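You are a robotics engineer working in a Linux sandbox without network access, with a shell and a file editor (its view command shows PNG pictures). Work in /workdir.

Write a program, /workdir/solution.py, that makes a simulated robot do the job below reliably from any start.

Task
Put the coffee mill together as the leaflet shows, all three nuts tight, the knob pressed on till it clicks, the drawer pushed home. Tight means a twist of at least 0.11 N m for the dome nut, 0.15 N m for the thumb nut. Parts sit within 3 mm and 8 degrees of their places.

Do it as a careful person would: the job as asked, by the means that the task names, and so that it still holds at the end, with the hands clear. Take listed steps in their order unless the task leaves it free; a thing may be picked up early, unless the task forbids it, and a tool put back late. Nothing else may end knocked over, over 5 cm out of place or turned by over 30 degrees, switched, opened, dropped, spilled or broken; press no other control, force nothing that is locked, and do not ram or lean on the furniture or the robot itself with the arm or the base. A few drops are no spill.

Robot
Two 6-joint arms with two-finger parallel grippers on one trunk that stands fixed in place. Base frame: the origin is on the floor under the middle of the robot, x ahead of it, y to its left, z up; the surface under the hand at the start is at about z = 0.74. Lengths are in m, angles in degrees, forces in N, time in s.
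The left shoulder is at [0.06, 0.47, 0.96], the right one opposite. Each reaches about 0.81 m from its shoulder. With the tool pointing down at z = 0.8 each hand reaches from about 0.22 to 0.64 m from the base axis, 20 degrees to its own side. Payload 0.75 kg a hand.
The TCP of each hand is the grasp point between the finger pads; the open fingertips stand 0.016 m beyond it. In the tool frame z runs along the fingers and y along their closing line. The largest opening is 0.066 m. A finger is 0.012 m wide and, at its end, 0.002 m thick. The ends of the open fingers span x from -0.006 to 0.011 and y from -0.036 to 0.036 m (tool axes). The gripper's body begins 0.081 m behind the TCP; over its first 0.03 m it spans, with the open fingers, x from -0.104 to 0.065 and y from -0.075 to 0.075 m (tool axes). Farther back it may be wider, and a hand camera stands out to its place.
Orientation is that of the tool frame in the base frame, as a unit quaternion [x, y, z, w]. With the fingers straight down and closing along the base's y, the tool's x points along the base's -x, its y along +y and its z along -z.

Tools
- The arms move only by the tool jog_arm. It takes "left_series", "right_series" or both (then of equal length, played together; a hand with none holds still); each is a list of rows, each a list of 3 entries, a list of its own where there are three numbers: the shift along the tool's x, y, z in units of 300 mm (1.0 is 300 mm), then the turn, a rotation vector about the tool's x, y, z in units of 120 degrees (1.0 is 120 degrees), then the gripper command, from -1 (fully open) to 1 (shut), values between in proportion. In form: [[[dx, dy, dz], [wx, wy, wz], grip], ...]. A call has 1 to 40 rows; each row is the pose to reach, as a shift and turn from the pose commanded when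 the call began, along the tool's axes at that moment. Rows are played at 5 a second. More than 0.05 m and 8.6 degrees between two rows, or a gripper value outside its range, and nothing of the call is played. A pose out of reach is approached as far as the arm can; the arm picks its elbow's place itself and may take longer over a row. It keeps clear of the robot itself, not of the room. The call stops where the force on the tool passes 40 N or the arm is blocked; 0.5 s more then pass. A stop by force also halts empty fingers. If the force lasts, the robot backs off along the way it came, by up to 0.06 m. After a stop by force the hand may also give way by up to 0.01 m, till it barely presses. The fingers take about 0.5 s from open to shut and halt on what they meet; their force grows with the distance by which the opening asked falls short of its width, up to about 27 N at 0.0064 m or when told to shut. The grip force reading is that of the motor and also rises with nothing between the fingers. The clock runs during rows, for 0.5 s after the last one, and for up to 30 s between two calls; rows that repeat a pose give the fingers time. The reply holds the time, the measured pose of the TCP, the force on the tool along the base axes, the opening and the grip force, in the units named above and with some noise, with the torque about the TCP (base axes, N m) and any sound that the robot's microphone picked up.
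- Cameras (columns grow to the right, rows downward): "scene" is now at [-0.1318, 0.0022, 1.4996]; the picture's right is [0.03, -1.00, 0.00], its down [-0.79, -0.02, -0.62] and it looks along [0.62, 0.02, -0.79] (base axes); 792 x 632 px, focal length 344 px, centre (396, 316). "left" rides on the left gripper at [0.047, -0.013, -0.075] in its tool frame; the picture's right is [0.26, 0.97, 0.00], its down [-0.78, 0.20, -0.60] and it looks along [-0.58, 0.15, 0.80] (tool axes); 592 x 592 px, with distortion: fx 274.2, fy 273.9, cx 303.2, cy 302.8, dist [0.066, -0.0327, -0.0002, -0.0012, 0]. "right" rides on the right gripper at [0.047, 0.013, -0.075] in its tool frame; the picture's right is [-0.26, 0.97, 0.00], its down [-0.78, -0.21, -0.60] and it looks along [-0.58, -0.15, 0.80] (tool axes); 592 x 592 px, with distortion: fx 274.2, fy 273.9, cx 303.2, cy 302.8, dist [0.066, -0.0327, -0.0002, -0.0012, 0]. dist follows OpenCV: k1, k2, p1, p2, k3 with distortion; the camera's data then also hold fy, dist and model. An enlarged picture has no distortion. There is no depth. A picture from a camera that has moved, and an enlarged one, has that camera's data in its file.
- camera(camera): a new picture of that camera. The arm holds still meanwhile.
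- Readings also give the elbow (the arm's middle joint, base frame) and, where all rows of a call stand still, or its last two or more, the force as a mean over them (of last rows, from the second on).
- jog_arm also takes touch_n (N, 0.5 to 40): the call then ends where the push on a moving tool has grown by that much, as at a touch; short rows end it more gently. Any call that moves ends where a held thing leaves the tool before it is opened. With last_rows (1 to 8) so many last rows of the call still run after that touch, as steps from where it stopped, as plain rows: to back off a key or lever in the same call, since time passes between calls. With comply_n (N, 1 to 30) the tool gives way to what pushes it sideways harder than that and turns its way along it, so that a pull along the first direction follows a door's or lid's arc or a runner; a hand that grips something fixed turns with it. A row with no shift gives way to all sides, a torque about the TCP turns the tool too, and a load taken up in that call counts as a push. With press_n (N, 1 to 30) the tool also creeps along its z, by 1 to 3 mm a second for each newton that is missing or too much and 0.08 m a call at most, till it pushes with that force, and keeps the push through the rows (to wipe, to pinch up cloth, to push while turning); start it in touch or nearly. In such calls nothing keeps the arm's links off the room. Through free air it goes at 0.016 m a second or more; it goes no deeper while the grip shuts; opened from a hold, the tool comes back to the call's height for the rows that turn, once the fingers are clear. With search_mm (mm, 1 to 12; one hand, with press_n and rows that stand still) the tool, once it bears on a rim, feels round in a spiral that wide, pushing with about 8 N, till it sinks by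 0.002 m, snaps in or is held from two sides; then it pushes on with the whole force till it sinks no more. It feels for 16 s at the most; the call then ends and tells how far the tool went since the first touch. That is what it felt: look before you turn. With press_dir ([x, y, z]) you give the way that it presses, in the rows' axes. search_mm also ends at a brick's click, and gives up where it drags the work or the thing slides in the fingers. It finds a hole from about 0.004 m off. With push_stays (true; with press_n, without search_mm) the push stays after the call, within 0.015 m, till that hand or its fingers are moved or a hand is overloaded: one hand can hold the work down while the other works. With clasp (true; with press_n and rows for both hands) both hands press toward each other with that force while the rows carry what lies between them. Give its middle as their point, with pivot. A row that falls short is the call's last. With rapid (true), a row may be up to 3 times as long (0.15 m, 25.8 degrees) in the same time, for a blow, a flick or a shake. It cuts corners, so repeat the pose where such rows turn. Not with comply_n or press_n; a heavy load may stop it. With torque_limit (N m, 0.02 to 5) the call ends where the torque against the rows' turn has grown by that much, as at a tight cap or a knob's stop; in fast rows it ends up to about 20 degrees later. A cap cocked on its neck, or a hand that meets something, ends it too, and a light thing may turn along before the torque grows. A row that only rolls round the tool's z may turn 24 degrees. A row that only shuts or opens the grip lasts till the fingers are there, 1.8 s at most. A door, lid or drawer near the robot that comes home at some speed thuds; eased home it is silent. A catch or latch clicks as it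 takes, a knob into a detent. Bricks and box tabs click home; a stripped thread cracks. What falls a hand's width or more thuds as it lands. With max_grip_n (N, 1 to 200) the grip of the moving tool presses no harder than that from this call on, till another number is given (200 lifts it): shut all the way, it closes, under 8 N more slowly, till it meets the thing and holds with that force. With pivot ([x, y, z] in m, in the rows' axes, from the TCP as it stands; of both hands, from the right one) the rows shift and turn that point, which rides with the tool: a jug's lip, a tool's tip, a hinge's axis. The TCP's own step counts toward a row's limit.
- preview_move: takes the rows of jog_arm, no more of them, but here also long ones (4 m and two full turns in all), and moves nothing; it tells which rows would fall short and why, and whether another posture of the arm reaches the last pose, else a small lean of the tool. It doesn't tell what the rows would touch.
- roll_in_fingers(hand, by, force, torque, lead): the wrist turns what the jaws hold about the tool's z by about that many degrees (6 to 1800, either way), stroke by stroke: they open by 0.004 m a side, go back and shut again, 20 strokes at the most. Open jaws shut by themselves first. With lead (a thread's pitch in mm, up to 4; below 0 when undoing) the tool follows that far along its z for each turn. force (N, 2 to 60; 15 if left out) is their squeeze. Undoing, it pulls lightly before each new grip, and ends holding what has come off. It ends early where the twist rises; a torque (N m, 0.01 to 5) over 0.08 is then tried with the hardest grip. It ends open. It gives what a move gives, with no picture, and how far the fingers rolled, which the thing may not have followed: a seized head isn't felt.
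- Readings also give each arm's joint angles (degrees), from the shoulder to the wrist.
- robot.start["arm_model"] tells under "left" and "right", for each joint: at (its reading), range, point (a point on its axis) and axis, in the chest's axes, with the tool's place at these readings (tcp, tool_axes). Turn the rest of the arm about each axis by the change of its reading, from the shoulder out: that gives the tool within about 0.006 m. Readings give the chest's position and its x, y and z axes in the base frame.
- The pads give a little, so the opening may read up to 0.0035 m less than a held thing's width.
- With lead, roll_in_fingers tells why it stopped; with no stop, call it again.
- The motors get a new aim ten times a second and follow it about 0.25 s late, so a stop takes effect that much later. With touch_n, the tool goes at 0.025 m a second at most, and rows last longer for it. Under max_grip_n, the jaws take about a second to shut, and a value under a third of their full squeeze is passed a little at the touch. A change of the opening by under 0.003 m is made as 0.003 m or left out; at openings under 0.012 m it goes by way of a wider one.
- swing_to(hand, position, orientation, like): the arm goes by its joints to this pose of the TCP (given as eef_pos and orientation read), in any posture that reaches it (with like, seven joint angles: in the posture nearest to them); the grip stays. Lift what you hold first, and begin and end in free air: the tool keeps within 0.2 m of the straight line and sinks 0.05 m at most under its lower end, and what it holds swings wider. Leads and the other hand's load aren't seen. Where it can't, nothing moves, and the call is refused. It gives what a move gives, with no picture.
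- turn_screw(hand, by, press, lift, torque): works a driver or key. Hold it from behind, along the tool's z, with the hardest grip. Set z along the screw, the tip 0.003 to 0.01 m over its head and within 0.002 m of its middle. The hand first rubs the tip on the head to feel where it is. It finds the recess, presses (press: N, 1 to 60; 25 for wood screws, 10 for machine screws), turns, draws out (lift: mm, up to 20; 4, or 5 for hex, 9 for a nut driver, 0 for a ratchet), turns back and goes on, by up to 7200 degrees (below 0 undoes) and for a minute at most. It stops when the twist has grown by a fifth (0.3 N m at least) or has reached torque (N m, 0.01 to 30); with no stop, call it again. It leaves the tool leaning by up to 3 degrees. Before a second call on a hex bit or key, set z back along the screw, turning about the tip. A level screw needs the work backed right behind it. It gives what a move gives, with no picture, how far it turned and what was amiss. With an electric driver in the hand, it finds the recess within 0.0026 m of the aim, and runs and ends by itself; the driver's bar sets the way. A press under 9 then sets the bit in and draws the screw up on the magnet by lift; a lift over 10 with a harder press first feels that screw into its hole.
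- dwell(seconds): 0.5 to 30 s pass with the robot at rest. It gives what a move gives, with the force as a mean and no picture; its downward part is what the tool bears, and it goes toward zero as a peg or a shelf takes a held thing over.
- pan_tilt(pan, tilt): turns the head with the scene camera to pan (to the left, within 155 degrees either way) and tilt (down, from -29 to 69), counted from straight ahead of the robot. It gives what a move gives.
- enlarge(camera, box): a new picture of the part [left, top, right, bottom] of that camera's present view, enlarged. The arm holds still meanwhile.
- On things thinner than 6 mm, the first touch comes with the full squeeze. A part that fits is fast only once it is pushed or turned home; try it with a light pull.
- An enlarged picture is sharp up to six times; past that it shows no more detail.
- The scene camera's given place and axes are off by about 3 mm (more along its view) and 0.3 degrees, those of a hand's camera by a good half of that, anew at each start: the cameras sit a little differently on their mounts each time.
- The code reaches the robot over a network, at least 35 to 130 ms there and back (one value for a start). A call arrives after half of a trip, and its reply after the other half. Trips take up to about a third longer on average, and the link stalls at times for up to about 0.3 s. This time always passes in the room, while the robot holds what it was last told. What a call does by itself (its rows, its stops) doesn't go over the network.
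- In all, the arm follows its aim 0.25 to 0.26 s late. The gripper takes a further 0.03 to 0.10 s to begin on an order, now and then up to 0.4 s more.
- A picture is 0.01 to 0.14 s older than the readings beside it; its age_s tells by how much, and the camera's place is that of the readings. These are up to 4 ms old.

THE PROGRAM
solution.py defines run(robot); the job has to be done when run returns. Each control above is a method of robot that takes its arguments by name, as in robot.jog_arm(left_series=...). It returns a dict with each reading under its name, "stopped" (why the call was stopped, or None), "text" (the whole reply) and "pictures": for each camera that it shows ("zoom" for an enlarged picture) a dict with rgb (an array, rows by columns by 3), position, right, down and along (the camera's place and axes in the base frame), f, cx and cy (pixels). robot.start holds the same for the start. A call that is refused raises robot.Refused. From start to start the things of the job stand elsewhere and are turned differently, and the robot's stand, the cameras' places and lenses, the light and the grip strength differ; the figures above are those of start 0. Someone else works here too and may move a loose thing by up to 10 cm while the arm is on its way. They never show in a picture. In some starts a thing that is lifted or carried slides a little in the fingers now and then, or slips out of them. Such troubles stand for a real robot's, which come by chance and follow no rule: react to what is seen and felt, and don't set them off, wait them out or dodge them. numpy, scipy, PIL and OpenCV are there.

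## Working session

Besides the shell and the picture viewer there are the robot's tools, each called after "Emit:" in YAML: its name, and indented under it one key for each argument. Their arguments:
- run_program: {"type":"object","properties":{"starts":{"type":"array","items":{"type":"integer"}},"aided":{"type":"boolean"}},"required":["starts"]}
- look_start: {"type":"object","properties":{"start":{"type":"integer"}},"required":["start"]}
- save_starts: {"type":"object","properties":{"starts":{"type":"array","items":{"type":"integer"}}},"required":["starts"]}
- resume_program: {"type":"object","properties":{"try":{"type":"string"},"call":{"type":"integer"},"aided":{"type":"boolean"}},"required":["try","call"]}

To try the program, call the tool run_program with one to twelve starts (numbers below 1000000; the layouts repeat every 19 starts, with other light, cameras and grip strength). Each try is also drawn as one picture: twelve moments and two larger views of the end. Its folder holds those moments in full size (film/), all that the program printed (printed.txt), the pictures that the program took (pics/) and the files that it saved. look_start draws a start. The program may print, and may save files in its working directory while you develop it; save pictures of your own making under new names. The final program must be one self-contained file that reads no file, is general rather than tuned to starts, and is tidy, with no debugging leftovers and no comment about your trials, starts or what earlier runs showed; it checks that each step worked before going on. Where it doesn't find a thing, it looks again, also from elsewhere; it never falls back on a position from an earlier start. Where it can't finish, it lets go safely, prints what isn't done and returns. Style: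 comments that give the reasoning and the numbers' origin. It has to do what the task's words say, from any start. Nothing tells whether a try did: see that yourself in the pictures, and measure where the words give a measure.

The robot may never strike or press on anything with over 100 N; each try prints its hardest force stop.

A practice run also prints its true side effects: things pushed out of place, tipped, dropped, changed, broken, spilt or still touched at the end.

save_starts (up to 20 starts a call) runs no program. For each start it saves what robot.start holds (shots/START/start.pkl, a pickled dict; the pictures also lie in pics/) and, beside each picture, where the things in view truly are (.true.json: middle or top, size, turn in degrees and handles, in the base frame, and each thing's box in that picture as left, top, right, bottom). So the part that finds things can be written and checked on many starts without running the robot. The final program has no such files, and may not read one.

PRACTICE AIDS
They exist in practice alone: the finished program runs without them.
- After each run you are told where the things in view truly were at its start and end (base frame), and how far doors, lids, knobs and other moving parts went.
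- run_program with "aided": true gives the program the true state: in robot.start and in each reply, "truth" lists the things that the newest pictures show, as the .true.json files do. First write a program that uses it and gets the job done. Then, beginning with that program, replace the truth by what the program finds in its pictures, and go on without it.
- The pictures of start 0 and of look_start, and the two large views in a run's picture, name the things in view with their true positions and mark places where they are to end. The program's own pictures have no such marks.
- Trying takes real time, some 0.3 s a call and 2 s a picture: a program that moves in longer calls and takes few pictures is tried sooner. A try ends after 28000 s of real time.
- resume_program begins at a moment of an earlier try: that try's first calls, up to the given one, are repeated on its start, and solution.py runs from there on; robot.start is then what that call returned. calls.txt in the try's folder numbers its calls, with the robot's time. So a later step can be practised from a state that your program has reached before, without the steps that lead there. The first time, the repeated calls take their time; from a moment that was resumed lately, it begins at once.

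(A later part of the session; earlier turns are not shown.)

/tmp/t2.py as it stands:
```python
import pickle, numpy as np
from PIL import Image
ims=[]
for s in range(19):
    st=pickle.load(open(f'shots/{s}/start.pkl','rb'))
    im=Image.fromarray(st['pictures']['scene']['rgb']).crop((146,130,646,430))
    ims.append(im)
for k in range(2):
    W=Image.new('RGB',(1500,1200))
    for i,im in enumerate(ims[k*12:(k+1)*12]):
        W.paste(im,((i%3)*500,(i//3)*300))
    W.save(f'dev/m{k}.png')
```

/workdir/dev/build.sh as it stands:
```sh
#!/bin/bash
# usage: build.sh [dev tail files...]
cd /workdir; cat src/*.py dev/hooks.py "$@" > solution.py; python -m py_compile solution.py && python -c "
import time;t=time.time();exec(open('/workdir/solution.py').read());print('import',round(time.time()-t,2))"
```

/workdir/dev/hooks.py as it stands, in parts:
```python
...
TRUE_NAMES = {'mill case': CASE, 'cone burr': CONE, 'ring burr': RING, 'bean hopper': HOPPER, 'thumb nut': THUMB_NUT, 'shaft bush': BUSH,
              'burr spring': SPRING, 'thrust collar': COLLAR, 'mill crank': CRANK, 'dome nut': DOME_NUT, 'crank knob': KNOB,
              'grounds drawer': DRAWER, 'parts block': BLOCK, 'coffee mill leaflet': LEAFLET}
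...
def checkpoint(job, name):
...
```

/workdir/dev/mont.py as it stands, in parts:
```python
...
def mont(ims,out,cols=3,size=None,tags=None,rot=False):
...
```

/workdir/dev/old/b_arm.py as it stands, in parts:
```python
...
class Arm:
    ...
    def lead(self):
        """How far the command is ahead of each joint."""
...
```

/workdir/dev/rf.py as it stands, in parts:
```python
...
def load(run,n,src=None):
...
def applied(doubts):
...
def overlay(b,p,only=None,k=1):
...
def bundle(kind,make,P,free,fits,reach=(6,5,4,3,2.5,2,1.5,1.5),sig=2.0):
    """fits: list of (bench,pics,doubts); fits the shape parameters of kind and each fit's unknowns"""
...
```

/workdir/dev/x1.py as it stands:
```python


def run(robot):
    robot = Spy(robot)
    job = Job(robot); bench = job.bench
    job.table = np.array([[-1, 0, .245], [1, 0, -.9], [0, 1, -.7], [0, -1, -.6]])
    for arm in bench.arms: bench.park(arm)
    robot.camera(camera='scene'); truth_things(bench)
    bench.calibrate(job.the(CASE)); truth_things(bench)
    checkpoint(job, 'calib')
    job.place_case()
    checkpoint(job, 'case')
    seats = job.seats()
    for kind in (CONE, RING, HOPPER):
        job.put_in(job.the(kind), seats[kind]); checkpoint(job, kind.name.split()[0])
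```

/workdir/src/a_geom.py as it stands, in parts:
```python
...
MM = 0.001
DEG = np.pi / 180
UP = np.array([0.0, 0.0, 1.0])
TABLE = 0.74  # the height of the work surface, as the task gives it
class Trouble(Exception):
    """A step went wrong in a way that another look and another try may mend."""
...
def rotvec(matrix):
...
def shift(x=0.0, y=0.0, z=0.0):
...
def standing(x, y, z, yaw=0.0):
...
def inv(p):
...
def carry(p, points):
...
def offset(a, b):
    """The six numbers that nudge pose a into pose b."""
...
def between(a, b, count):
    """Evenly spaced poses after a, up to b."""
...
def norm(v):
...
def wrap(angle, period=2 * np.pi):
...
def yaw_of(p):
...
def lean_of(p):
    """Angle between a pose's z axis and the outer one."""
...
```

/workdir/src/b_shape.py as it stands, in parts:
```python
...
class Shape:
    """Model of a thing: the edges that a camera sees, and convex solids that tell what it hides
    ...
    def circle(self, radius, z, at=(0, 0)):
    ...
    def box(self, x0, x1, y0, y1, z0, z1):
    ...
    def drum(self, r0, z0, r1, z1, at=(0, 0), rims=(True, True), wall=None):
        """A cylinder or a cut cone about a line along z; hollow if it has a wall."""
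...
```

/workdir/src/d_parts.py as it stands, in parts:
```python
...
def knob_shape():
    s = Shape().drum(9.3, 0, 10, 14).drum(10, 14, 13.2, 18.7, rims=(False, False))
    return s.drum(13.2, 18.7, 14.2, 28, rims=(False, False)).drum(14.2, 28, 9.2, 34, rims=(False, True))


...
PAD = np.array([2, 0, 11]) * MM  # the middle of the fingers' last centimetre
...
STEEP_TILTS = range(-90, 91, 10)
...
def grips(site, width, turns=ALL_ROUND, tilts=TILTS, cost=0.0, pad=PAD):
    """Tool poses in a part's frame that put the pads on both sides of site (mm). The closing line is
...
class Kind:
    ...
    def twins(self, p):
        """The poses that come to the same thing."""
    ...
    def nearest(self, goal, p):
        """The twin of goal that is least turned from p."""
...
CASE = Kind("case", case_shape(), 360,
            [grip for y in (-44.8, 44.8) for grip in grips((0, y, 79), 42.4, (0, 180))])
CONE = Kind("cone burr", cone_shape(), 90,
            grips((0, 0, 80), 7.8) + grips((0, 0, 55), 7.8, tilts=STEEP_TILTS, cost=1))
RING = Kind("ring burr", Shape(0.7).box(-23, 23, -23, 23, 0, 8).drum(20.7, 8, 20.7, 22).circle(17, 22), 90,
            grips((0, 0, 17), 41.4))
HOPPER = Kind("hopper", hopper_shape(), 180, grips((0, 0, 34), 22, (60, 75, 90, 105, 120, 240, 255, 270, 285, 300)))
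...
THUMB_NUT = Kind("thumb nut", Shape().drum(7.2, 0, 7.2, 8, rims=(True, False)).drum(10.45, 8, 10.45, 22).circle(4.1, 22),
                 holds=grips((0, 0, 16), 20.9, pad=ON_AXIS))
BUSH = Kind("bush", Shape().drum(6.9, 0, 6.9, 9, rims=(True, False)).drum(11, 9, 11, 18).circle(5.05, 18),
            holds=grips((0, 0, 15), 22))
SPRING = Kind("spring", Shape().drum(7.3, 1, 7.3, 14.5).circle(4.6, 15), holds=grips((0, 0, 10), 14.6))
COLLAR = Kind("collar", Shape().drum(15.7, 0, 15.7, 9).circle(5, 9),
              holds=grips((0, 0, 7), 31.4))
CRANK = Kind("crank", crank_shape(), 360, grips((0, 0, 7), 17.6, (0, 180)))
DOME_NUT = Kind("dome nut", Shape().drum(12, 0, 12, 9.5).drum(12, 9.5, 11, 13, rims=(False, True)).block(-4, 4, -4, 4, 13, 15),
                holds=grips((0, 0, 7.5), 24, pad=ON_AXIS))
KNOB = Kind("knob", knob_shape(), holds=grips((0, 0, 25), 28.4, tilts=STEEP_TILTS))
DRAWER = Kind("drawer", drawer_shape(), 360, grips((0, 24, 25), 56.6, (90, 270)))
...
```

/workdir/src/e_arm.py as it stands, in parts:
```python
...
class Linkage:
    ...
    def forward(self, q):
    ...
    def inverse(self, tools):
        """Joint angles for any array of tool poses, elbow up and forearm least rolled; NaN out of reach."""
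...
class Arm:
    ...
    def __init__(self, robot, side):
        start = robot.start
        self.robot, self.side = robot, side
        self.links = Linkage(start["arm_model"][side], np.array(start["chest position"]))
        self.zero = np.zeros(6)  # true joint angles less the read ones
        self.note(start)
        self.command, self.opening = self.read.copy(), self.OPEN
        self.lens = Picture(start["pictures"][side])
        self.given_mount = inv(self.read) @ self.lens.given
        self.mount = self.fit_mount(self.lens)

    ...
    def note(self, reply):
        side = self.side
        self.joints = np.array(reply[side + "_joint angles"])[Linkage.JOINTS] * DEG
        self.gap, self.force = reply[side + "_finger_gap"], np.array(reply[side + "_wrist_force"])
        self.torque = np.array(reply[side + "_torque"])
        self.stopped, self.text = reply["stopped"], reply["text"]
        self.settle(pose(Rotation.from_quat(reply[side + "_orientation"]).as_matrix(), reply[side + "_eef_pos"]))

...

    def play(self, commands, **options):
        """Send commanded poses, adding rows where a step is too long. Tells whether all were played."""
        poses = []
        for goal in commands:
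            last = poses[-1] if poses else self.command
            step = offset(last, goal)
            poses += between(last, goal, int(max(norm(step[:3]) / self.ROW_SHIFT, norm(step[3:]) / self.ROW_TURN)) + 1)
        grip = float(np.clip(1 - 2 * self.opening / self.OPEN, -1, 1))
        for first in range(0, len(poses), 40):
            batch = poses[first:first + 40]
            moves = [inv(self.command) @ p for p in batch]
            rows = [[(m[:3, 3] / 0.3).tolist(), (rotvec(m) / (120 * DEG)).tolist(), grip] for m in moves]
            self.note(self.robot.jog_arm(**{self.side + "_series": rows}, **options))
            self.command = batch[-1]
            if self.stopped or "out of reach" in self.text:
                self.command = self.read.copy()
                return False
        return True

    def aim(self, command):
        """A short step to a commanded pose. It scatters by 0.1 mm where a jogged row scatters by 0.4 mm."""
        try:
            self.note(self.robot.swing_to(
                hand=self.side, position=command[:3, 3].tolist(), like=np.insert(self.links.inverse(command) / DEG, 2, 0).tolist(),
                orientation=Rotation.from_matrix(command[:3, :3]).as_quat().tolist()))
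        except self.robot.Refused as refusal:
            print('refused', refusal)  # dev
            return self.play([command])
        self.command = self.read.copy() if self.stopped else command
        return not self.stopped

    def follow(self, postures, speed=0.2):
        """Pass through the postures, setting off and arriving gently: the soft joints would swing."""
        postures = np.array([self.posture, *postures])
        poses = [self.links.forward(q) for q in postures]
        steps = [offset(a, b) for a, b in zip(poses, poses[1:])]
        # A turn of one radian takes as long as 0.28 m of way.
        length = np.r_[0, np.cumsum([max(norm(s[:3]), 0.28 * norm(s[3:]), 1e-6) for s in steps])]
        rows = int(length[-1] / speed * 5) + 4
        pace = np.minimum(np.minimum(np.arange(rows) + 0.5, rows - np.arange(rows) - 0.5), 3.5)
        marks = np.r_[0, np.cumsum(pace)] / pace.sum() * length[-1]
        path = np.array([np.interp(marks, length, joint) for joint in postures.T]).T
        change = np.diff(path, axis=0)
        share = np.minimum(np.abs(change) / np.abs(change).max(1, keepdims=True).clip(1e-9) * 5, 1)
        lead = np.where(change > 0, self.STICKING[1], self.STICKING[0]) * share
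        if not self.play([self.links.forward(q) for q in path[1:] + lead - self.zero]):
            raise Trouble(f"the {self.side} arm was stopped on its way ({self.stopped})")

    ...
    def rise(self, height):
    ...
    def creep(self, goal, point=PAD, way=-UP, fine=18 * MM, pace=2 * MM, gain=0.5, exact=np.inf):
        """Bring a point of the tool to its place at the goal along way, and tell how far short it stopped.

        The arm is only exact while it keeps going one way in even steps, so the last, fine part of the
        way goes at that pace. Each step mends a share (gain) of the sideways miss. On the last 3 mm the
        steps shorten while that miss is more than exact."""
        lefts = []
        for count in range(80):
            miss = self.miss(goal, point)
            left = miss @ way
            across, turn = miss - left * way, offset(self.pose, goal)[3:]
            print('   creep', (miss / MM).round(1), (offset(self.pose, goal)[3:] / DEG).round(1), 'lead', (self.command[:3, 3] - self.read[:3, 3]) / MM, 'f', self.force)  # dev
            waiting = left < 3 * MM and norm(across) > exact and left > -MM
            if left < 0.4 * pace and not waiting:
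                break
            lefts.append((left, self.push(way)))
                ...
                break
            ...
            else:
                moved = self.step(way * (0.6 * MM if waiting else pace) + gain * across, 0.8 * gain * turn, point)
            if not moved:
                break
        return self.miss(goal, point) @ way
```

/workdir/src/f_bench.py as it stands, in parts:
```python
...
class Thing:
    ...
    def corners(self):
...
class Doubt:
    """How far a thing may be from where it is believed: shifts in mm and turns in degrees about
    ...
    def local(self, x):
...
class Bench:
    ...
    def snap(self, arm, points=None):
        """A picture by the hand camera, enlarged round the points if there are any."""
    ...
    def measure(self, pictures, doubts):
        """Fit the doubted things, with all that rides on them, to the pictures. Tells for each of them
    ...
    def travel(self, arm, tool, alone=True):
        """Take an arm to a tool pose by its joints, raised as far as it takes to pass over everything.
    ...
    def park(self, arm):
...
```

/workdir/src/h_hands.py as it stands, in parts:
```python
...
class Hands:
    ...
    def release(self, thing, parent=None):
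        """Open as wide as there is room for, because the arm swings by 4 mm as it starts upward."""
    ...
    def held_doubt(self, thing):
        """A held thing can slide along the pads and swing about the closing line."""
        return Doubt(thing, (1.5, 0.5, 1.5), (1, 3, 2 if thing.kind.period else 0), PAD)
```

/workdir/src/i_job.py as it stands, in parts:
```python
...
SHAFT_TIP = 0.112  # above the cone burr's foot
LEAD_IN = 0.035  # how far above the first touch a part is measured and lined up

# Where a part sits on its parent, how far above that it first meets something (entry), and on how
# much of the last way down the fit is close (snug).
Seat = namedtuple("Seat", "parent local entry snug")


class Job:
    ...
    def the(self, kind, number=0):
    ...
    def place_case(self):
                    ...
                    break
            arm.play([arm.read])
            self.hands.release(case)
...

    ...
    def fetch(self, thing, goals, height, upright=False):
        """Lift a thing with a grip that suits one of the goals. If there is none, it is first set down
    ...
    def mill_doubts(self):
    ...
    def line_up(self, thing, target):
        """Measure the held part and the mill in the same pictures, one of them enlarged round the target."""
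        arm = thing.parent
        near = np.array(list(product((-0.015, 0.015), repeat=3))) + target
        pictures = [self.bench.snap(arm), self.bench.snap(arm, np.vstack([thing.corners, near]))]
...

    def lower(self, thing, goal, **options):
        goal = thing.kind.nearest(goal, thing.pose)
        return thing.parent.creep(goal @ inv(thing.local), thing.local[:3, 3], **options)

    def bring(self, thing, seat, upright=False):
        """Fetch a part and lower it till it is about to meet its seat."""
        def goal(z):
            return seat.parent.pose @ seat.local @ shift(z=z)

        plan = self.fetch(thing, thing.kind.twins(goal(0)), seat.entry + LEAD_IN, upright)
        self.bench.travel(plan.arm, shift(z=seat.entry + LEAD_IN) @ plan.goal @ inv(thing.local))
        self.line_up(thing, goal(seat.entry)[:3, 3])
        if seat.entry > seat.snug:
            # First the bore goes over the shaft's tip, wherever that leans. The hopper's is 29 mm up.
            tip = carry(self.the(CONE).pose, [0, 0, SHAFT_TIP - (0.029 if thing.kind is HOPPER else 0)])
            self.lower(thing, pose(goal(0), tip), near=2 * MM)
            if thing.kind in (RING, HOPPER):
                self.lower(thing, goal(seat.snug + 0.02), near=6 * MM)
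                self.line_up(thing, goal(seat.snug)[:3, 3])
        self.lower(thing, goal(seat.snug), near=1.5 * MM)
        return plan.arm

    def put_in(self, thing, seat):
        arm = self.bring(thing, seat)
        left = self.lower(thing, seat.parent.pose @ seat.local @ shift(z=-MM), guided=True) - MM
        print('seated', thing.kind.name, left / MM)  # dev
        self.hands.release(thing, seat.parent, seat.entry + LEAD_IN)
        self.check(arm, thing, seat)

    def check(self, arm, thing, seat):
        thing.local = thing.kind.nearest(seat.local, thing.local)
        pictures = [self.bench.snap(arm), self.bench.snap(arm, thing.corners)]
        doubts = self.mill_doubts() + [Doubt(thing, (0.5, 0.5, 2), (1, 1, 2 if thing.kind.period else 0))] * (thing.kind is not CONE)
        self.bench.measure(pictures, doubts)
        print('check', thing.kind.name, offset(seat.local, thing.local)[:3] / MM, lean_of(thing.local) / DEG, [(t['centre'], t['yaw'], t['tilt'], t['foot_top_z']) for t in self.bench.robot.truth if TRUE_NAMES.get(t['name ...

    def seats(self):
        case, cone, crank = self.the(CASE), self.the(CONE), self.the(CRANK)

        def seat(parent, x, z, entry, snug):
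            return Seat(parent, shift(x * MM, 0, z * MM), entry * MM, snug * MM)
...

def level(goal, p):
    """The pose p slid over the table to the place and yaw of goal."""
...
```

```bash
cd /workdir; cat > /tmp/t.py <<'E'
import sys; sys.path.insert(0,'/workdir/dev')
from rf import *
ims=[]
for run,n,k in (('026_start8',9,1),('026_start1',29,1),('026_start8',54,1),('026_start8',59,1),('026_start8',10,0),('026_start1',30,0),('026_start8',55,0),('026_start8',60,0)):
    b,pics,D,d=load(run,n); applied(D); ims.append(overlay(b,pics[k]))
mont(ims,'/tmp/a.png',4,size=480)
E
python /tmp/t.py
```

```text
(no output)
```

View /tmp/a.png

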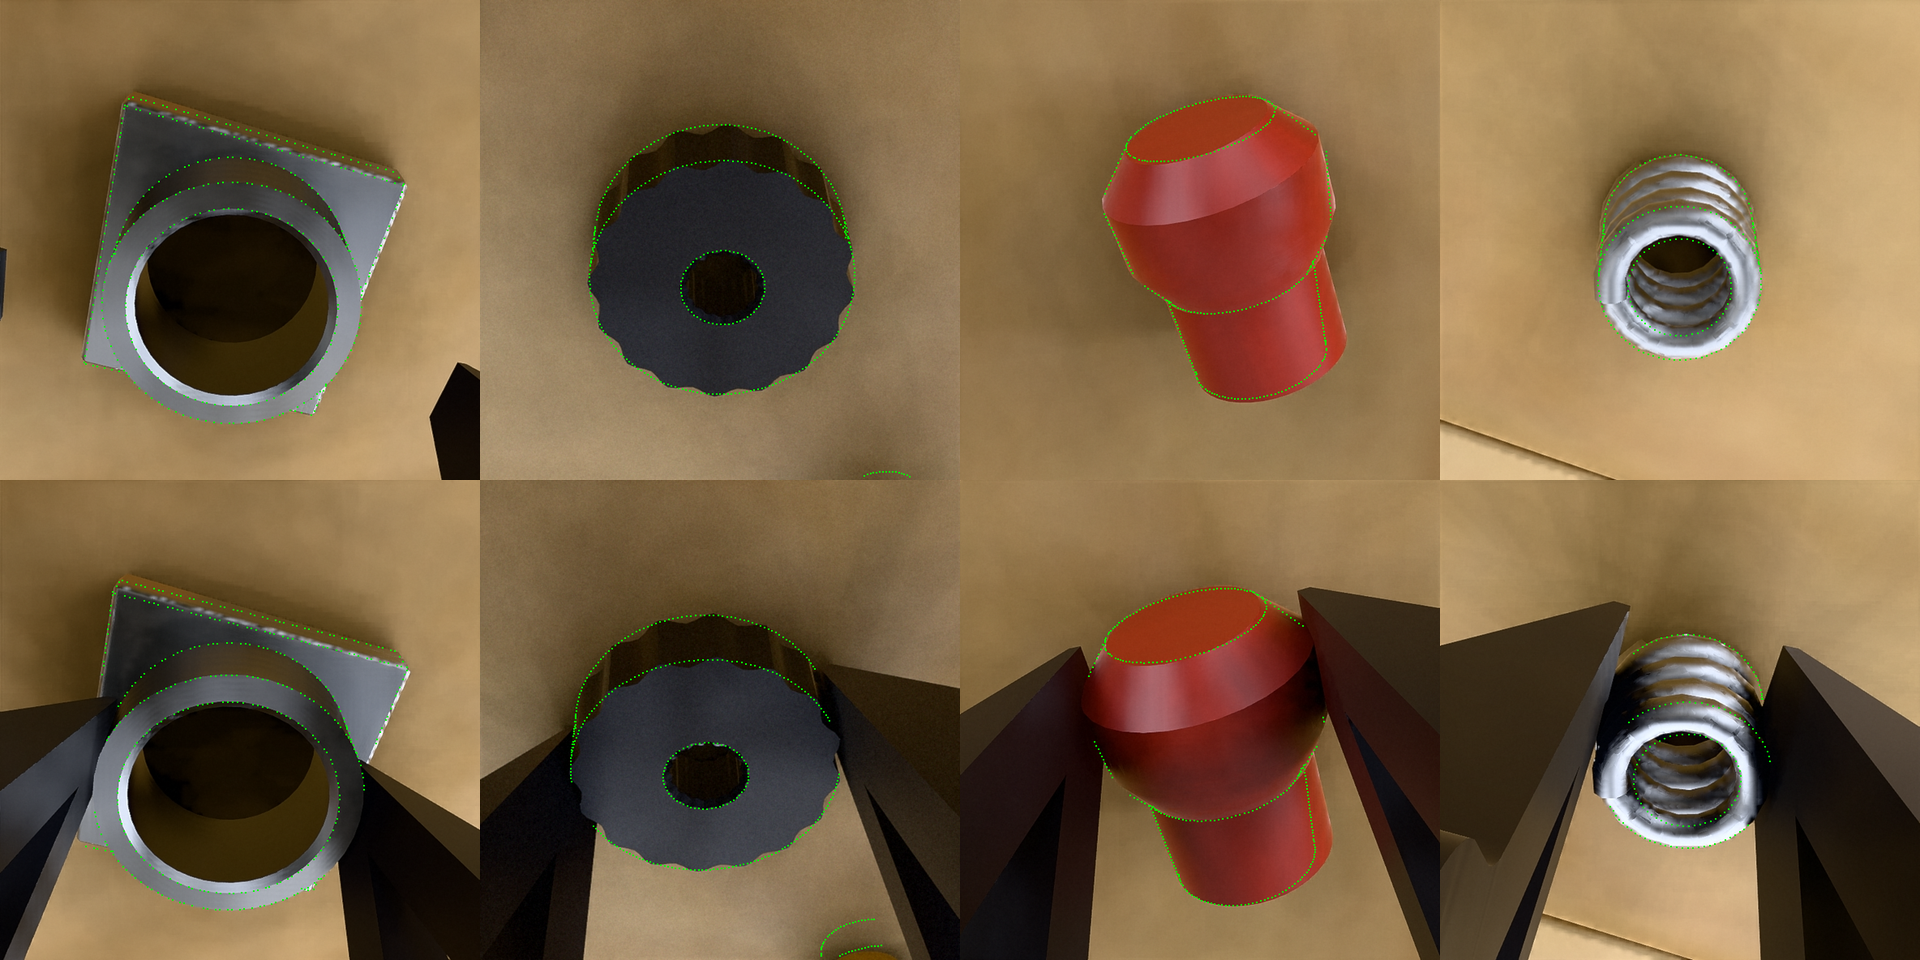

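```bash
cd /workdir; cat > /tmp/t.py <<'E'
import sys; sys.path.insert(0,'/workdir/dev')
from rf import *
def fitsof(kind,lst,zfree=1.0):
    fits=[]
    for run,n in lst:
        b,pics,D,d=load(run,n); applied(D); t=D[0].thing; assert t.kind is kind,(run,n,t.kind.name)
        if t.parent is None:
            if kind is not KNOB: t.local=standing(*t.local[:2,3],TABLE,yaw_of(t.local))
            fits.append((b,pics,[Doubt(t,(3,3,zfree),(1,1,3) if kind is not KNOB else (3,3,3),t.corners.mean(0))]))
        else: fits.append((b,pics,[Doubt(t,(2,2,2),(2,2,2),PAD)]))
    return fits
ims=[]
def ring(P):
    g=type('G',(),P)
    return Shape(0.7).box(-g.h, g.h, -g.h, g.h, 0, g.t).drum(g.r, g.t, g.r, 22).circle(g.ri, 22).circle(g.rj, g.zj)
f=fitsof(RING,(('026_start8',9),('026_start8',10),('026_start8',11),('026_start1',9),('026_start1',10)))
bundle(RING,ring,dict(h=23,t=8,r=20,ri=16.5,rj=15.3,zj=21),['t','r','ri','rj','zj'],f,reach=(10,8,6,5,4,3,2,1.5,1.5)); ims+= [overlay(f[0][0],f[0][1][1]),overlay(f[1][0],f[1][1][0])]
def knob(P):
    g=type('G',(),P)
    s = Shape().drum(g.r0, 0, g.r1, g.z1,rims=(True,False)).drum(g.r1b, g.z1, g.r2, g.z2, rims=(False, True))
    return s.drum(g.r2, g.z2, g.r3, g.z3, rims=(False, True)).drum(g.r3, g.z3, g.r4, 34, rims=(False, True))
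f=fitsof(KNOB,(('026_start8',54),('026_start8',55),('026_start1',49),('026_start1',50)),2)
P=dict(r0=10,r1=10.3,z1=14,r1b=10.3,r2=13,z2=19,r3=14,z3=28,r4=9)
bundle(KNOB,knob,P,list(P),f,reach=(16,12,10,8,6,5,4,3,2,1.5,1.5)); ims+= [overlay(f[0][0],f[0][1][1]),overlay(f[2][0],f[2][1][1]),overlay(f[3][0],f[3][1][0])]
def collar(P):
    g=type('G',(),P)
    return Shape().drum(g.r, 0, g.r, 9).circle(g.ri, 9)
f=fitsof(COLLAR,(('026_start1',29),('026_start1',30)))
bundle(COLLAR,collar,dict(r=15.7,ri=5),['r','ri'],f,reach=(6,5,4,3,2,1.5,1.5)); ims+= [overlay(f[0][0],f[0][1][2])]
def spring(P):
    g=type('G',(),P)
    return Shape().drum(g.r, g.z0, g.r, g.z1).circle(g.ri, g.z2)
f=fitsof(SPRING,(('026_start8',59),('026_start8',60),('026_start1',24),('026_start1',25)))
P=dict(r=7.4,z0=1,z1=14.5,ri=4.6,z2=14.5)
bundle(SPRING,spring,P,list(P),f,reach=(6,5,4,3,2,1.5,1.5)); ims+= [overlay(f[0][0],f[0][1][2]),overlay(f[2][0],f[2][1][1])]
mont(ims,'/tmp/a.png',4,size=480)
E
python /tmp/t.py
```

```text
t=7.71(0.12) r=20.09(0.03) ri=16.42(0.03) rj=15.30(2.00) zj=21.00(2.00)
   ring burr [-1.   0.5 -0.2] [-0.3  0.1 -0.4]
   ring burr [ 1.2 -0.3 -2.1] [-0.  -0.8  1.4]
   ring burr [ 1.1 -0.3 -2. ] [ 0.2 -1.   0.1]
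   ring burr [ 0.7 -0.6 -1.3] [-0.3 -0.4  0.1]
   ring burr [-0.1  0.1 -0.1] [0.  0.1 0. ]
r0=10.92(0.05) r1=10.87(0.05) z1=13.86(1.69) r1b=10.52(1.08) r2=13.54(0.05) z2=18.59(0.07) r3=13.92(0.05) z3=28.00(2.00) r4=8.88(0.08)
   knob [ 0.2  0.2 -1.3] [-1.4 -0.9  3.6]
   knob [-0.5 -0.1  1.9] [ 0.1 -0.1 -2.7]
   knob [0.3 0.4 0.3] [ 0.5 -0.1 -2.9]
   knob [ 0.3  0.6 -2.1] [-0.5 -0.1  3. ]
r=15.75(0.05) ri=4.94(0.04)
   collar [0.2 0.1 1.1] [0.5 0.4 0. ]
   collar [ 0.   0.1 -0.2] [0.  0.1 0. ]
r=7.40(0.02) z0=0.78(0.63) z1=14.16(0.58) ri=4.53(0.02) z2=14.18(0.58)
   spring [-0.1 -0.1  0.7] [-0.3  0.2  0. ]
   spring [-0.4  0.1  0.4] [0.3 0.3 0. ]
   spring [ 0.6 -0.3 -0.7] [-1.4 -0.8 -0. ]
   spring [-0.4  0.1  0.3] [0.4 0.2 0. ]
```

View /tmp/a.png

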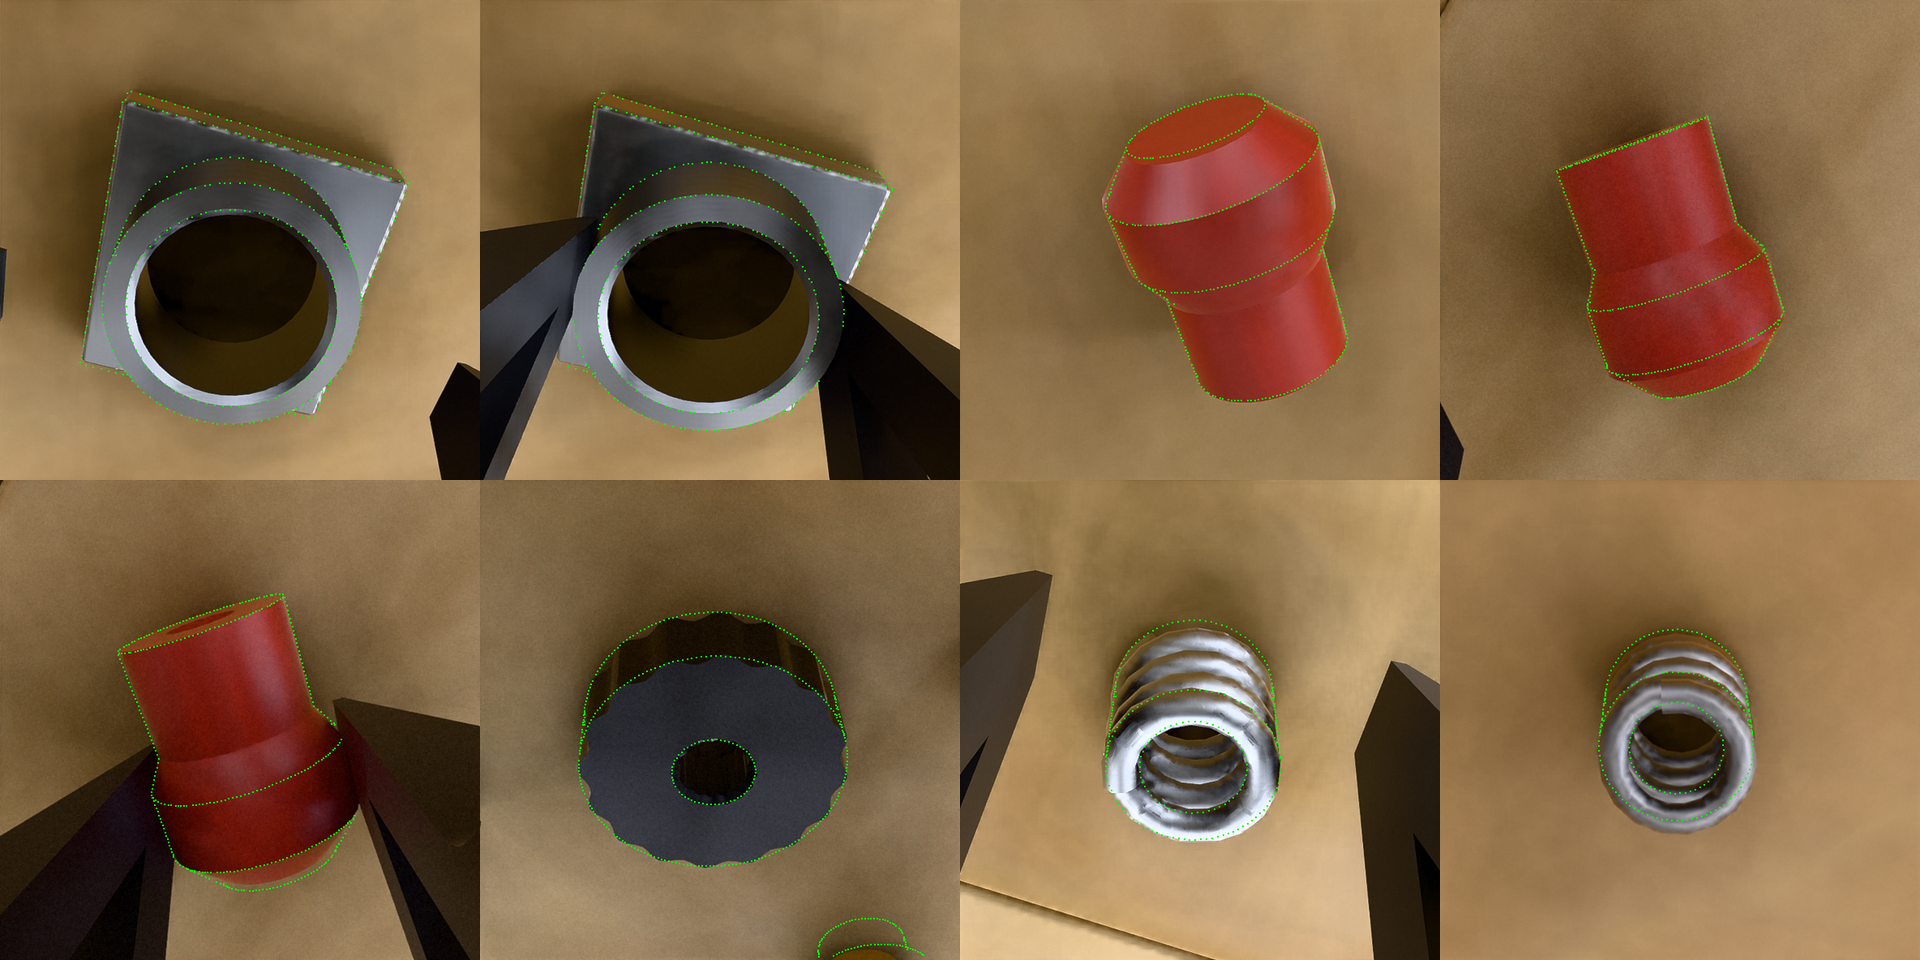

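```bash
cd /workdir; python - <<'E'
s=open('/tmp/t.py').read()
head=s[:s.index('def ring')]
open('/tmp/t2.py','w').write(head+'''
def knob(P):
    g=type('G',(),P)
    s = Shape().drum(g.r0, 0, g.r0, g.z1,rims=(True,True)).drum(g.r0, g.z1, g.r2, g.z2, rims=(False, True))
    return s.drum(g.r2, g.z2, g.r3, g.z3, rims=(False, True)).drum(g.r3, g.z3, g.r4, 34, rims=(False, True))
f=fitsof(KNOB,(('026_start8',54),('026_start8',55),('026_start1',49),('026_start1',50)),2)
P=dict(r0=10.93,z1=14.2,r2=13.54,z2=18.6,r3=14.01,z3=27.3,r4=9.01)
bundle(KNOB,knob,P,list(P),f,reach=(10,8,6,5,4,3,2,1.5,1.5)); ims+= [overlay(f[0][0],f[0][1][1]),overlay(f[1][0],f[1][1][0]),overlay(f[2][0],f[2][1][1]),overlay(f[3][0],f[3][1][0])]
for run,n in (('026_start8',39),('026_start8',49),('026_start8',19),('026_start8',29)):
    b,pics,D,d=load(run,n); applied(D); ims.append(overlay(b,pics[1]))
mont(ims,'/tmp/a.png',4,size=480)
''')
E
python /tmp/t2.py
```

```text
r0=11.00(0.03) z1=14.38(0.04) r2=13.46(0.05) z2=18.77(0.08) r3=13.99(0.04) z3=28.96(0.04) r4=8.92(0.05)
   knob [ 0.3  0.1 -1.2] [ 0.9 -0.2  3.4]
   knob [-0.4 -0.   1.3] [ 0.   2.3 -2.4]
   knob [0.3 0.4 0.3] [ 0.6  0.1 -3. ]
   knob [-0.3  0.2  0.1] [-0.5 -0.1  3.3]
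```

View /tmp/a.png

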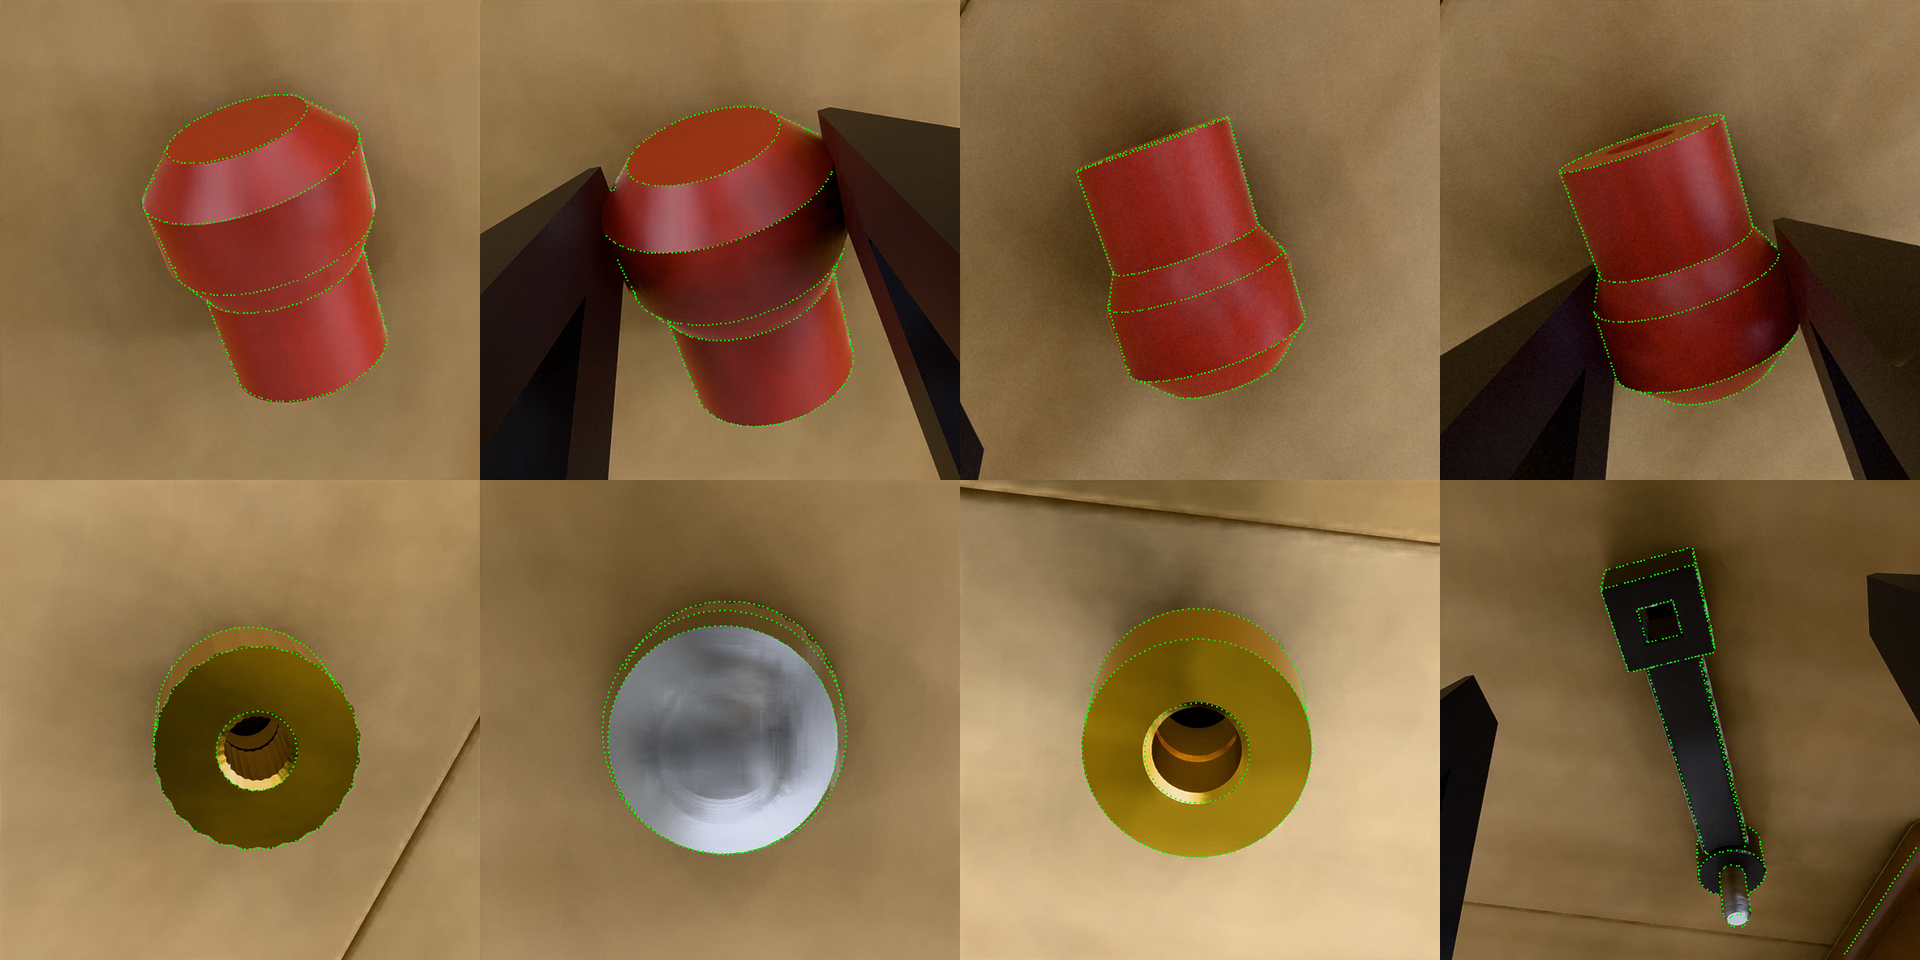

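```bash
cd /workdir; python - <<'E'
import re
def sub(f,a,b):
    s=open(f).read(); assert a in s,(f,a); open(f,'w').write(s.replace(a,b))
f='src/d_parts.py'
sub(f,'''    s = Shape().drum(9.3, 0, 10, 14).drum(10, 14, 13.2, 18.7, rims=(False, False))
    return s.drum(13.2, 18.7, 14.2, 28, rims=(False, False)).drum(14.2, 28, 9.2, 34, rims=(False, True))''',
'''    s = Shape().drum(11, 0, 11, 14.4).drum(11, 14.4, 13.5, 18.8, rims=(False, True))
    return s.drum(13.5, 18.8, 14, 29, rims=(False, True)).drum(14, 29, 9, 34, rims=(False, True))''')
sub(f,'''.drum(20.7, 8, 20.7, 22).circle(17, 22), 90,
            grips((0, 0, 17), 41.4))''','''.drum(20, 8, 20, 22).circle(16.4, 22), 90,
            grips((0, 0, 16), 40))''')
sub(f,'Shape().drum(7.3, 1, 7.3, 14.5).circle(4.6, 15), holds=grips((0, 0, 10), 14.6))','Shape().drum(7.4, 0.8, 7.4, 14.2).circle(4.5, 14.2), holds=grips((0, 0, 9), 14.8))')
sub(f,'grips((0, 0, 25), 28.4, tilts=STEEP_TILTS)','grips((0, 0, 25), 27.8, tilts=STEEP_TILTS)')
sub(f,'grips((0, 0, 80), 7.8) + grips((0, 0, 55), 7.8, tilts=STEEP_TILTS, cost=1))','grips((0, 0, 50), 7.9, tilts=STEEP_TILTS))')
f='src/e_arm.py'
sub(f,'''    def follow(self, postures''','''    def hold(self):
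        """Command the arm to stay where it is, and press on nothing. This also makes the commanded pose
        known again after the robot has moved by itself."""
        self.aim(self.links.forward(self.posture - self.zero + self.STICKING.mean(0)))

    def follow(self, postures''')
sub(f,'''            if self.stopped or "out of reach" in self.text:
                self.command = self.read.copy()
                return False''','''            if self.stopped or "out of reach" in self.text:
                self.command = None
                return False''')
sub(f,'''        """Send commanded poses, adding rows where a step is too long. Tells whether all were played."""
        poses = []
''','''        """Send commanded poses, adding rows where a step is too long. Tells whether all were played."""
        poses = []
''')
E
grep -n "command" src/*.py | grep -v "^src/e_arm"
```

```text
(no output)
```

```bash
cd /workdir; python - <<'E'
def sub(f,a,b):
    s=open(f).read(); assert a in s,(f,a); open(f,'w').write(s.replace(a,b))
f='src/e_arm.py'
s=open(f).read()
a=s.index('    def play(self'); b=s.index('    def follow(self')
s=s[:a]+'''    def play(self, commands, **options):
        """Send commanded poses, adding rows where a step is too long. Tells whether all were played."""
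        poses = []
        for goal in commands:
            last = poses[-1] if poses else self.command
            step = offset(last, goal)
            poses += between(last, goal, int(max(norm(step[:3]) / self.ROW_SHIFT, norm(step[3:]) / self.ROW_TURN)) + 1)
        grip = float(np.clip(1 - 2 * self.opening / self.OPEN, -1, 1))
        for first in range(0, len(poses), 40):
            batch = poses[first:first + 40]
            moves = [inv(self.command) @ p for p in batch]
            rows = [[(m[:3, 3] / 0.3).tolist(), (rotvec(m) / (120 * DEG)).tolist(), grip] for m in moves]
            reply = self.robot.jog_arm(**{self.side + "_series": rows}, **options)
            self.note(reply)
            self.command = batch[-1]
            if reply["stopped"] or "out of reach" in reply["text"]:
                self.hold()
                return False
        return True

    def aim(self, command):
        """A short step to a commanded pose. It scatters by 0.1 mm where a jogged row scatters by 0.4 mm."""
        self.command = command
        try:
            reply = self.robot.swing_to(
                hand=self.side, position=command[:3, 3].tolist(), like=np.insert(self.links.inverse(command) / DEG, 2, 0).tolist(),
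                orientation=Rotation.from_matrix(command[:3, :3]).as_quat().tolist())
        except self.robot.Refused as refusal:
            raise Trouble(f"the {self.side} arm refuses a step ({refusal})") from None
        self.note(reply)
        return not reply["stopped"]

    def hold(self):
        """Command the arm to stay where it is, and to press on nothing. This also makes the commanded pose
        known again after the robot has moved or stopped by itself."""
        self.aim(self.links.forward(self.posture - self.zero + self.STICKING.mean(0)))

'''+s[b:]
s=s.replace('''        self.stopped, self.text = reply["stopped"], reply["text"]
''','''        self.heard += reply["text"]
''')
s=s.replace('''        self.note(start)
''','''        self.heard = ""  # what the robot has replied lately, sounds included
        self.note(start)
''')
s=s.replace('''was stopped on its way ({self.stopped})")''','''was stopped on its way")''')
s=s.replace('''        lefts = []
        for count in range(80):''','''        lefts, lead = [], self.links.inverse(self.command) - self.links.inverse(self.read)
        if way[2] < -0.5 and lead[1] < -1.1 * DEG:
            # The shoulder would stick till its command has come round.
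            self.aim(self.links.forward(self.links.inverse(self.command) + self.SHOULDER * (lead[1] + 0.7 * DEG)))
        for _ in range(80):''')
s=s.replace('''            if not moved:
                break
''','''            if not moved:
                self.hold()
                break
''')
open(f,'w').write(s)

f='src/i_job.py'
s=open(f).read()
a=s.index('    def lower(self'); b=s.index('def level(')
s=s[:a]+'''    def lower(self, thing, goal, **options):
        goal = thing.kind.nearest(goal, thing.pose)
        return thing.parent.creep(goal @ inv(thing.local), thing.local[:3, 3], **options)

    def bring(self, thing, seat, upright=False):
        """Fetch a part and hold it over its seat."""
        plan = self.fetch(thing, thing.kind.twins(seat.pose()), seat.entry + LEAD_IN, upright)
        self.bench.travel(plan.arm, shift(z=seat.entry + LEAD_IN) @ plan.goal @ inv(thing.local))

    def thread(self, thing, seat, depth=-MM):
        """Line a part up and lower it to depth above its seat."""
        self.line_up(thing, seat.pose(seat.entry))
        first = seat.pose(seat.entry)
        if seat.entry > seat.snug:
            # First the bore goes over the shaft's tip, wherever that leans. The hopper's is 29 mm up.
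            first = pose(first, carry(self.the(CONE).pose, [0, 0, SHAFT_TIP - (0.029 if thing.kind is HOPPER else 0)]))
        if thing.kind in (RING, HOPPER):
            self.lower(thing, first, fine=8 * MM, pace=4 * MM)
            if self.lower(thing, seat.pose(seat.snug + 0.028), fine=0, pace=6 * MM) > 5 * MM:
                return
            self.line_up(thing, first := seat.pose(seat.snug))
        print('gate', self.lower(thing, shift(z=MM) @ first, exact=0.7 * MM) / MM, offset(thing.pose, first)[:3] / MM)  # dev
        # Once it is guided, the part decides where the hand goes.
        print('left', self.lower(thing, seat.pose(depth), fine=np.inf, pace=2.5 * MM, gain=0.15) / MM)  # dev

    def height(self, thing, seat):
        """How far a part is above its seat; infinite if it is beside it or askew."""
        local = inv(seat.pose()) @ thing.pose
        print('height', thing.kind.name, local[:3, 3] / MM, lean_of(local) / DEG, wrap(yaw_of(local), thing.kind.period or 1e-6) / DEG)  # dev
        return local[2, 3] if norm(local[:2, 3]) < 3 * MM and lean_of(local) < 8 * DEG else np.inf

    def put_in(self, thing, seat):
        self.bring(thing, seat)
        arm = thing.parent
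        for attempt in range(4):
            self.thread(thing, seat)
            self.line_up(thing, seat.pose())
            if self.height(thing, seat) < 2 * MM:
                break
            if attempt % 2:
                arm.play([arm.command] * 3, press_n=8, search_mm=3, press_dir=(arm.command[:3, :3].T @ -UP).tolist())
                arm.hold()
                self.line_up(thing, seat.pose())
                if self.height(thing, seat) < 2 * MM:
                    break
            arm.rise(seat.entry + LEAD_IN - (inv(seat.pose()) @ thing.pose)[2, 3])
        else:
            raise Trouble(f"the {thing.kind.name} does not go into its place")
        arm.hold()
        self.hands.release(thing, seat.parent)
        self.check(arm, thing, seat)

    def check(self, arm, thing, seat):
        thing.local = thing.kind.nearest(seat.local, thing.local)
        pictures = [self.bench.snap(arm), self.bench.snap(arm, thing.corners)]
        doubts = self.mill_doubts() + [Doubt(thing, (0.5, 0.5, 2), (1, 1, 2 if thing.kind.period else 0))] * (thing.kind is not CONE)
        self.bench.measure(pictures, doubts)
        print('check', thing.kind.name, offset(seat.local, thing.local)[:3] / MM, lean_of(thing.local) / DEG, [(t['centre'], t['yaw'], t['tilt'], t['foot_top_z']) for t in self.bench.robot.truth if TRUE_NAMES.get(t['name']) in (thing.kind, CASE)])  # dev

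    def seats(self):
        case, cone, crank = self.the(CASE), self.the(CONE), self.the(CRANK)
        return {CONE: Seat(case, 0, 60, 12, 12), RING: Seat(case, 0, 72, 100, 8), HOPPER: Seat(case, 0, 80, 63, 13),
                BUSH: Seat(case, 0, 109, 63, 9), SPRING: Seat(cone, 0, 67, 45, 36), COLLAR: Seat(cone, 0, 83, 29, 20),
                CRANK: Seat(cone, 0, 92, 20, 11), DOME_NUT: Seat(cone, 0, 102, 10, 10), KNOB: Seat(crank, 72, 10, 15, 15),
                THUMB_NUT: [Seat(case, x, 83, 10, 10) for x in (-70, 70)]}


'''+s[b:]
s=s.replace('''# Where a part sits on its parent, how far above that it first meets something (entry), and on how
# much of the last way down the fit is close (snug).
Seat = namedtuple("Seat", "parent local entry snug")
''','''

class Seat:
    """Where a part sits on its parent, how far above that it first meets something (entry), and on how
    much of the last way down the fit is close (snug)."""

    def __init__(self, parent, x, z, entry, snug):
        self.parent, self.local, self.entry, self.snug = parent, shift(x * MM, 0, z * MM), entry * MM, snug * MM

    def pose(self, height=0.0):
        return self.parent.pose @ self.local @ shift(z=height)
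''')
s=s.replace("near = np.array(list(product((-0.015, 0.015), repeat=3))) + target","near = carry(target, list(product((-0.015, 0.015), repeat=3)))")
s=s.replace("arm.play([arm.read])","arm.hold()")
open(f,'w').write(s)
sub('src/h_hands.py','''Doubt(thing, (1.5, 0.5, 1.5), (1, 3, 2 if thing.kind.period else 0), PAD)''','''Doubt(thing, (2, 0.5, 2), (1.5, 4, 4 if thing.kind.period else 0), PAD)''')
sub('dev/x1.py','for arm in bench.arms: bench.park(arm)','for arm in bench.arms: arm.hold(); bench.park(arm)')
E
sed -n 1,30p src/i_job.py; dev/build.sh dev/x1.py
```

```text
# ---------------------------------------------------------------- the job

SHAFT_TIP = 0.112  # above the cone burr's foot
LEAD_IN = 0.035  # how far above the first touch a part is measured and lined up



class Seat:
    """Where a part sits on its parent, how far above that it first meets something (entry), and on how
    much of the last way down the fit is close (snug)."""

    def __init__(self, parent, x, z, entry, snug):
        self.parent, self.local, self.entry, self.snug = parent, shift(x * MM, 0, z * MM), entry * MM, snug * MM

    def pose(self, height=0.0):
        return self.parent.pose @ self.local @ shift(z=height)


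class Job:
    def __init__(self, robot):
        self.bench = Bench(robot)
        self.hands = Hands(self.bench)
        self.table = None

    def the(self, kind, number=0):
        return [thing for thing in self.bench.things if thing.kind is kind][number]

    # -------- the work spot
import 0.8
```

```bash
cd /workdir; cat >> dev/x1.py <<'E'
    for n, seat in enumerate(seats[THUMB_NUT]):
        nut = job.the(THUMB_NUT, n)
        job.bring(nut, seat, True); arm = nut.parent
        job.thread(nut, seat, 6 * MM); job.line_up(nut, seat.pose(seat.entry)); job.height(nut, seat)
        checkpoint(job, f'nut{n}')
        for k in range(3):
            r = robot.roll_in_fingers(hand=arm.side, by=1800, force=15, torque=0.2, lead=1.0); arm.note(r); print(r['text'][-600:])
            print(arm.joints / DEG, arm.pose[:3, 3] / MM)
            bench.snap(arm, nut.corners)
        break
E
dev/build.sh dev/x1.py
```

```text
import 0.66
```

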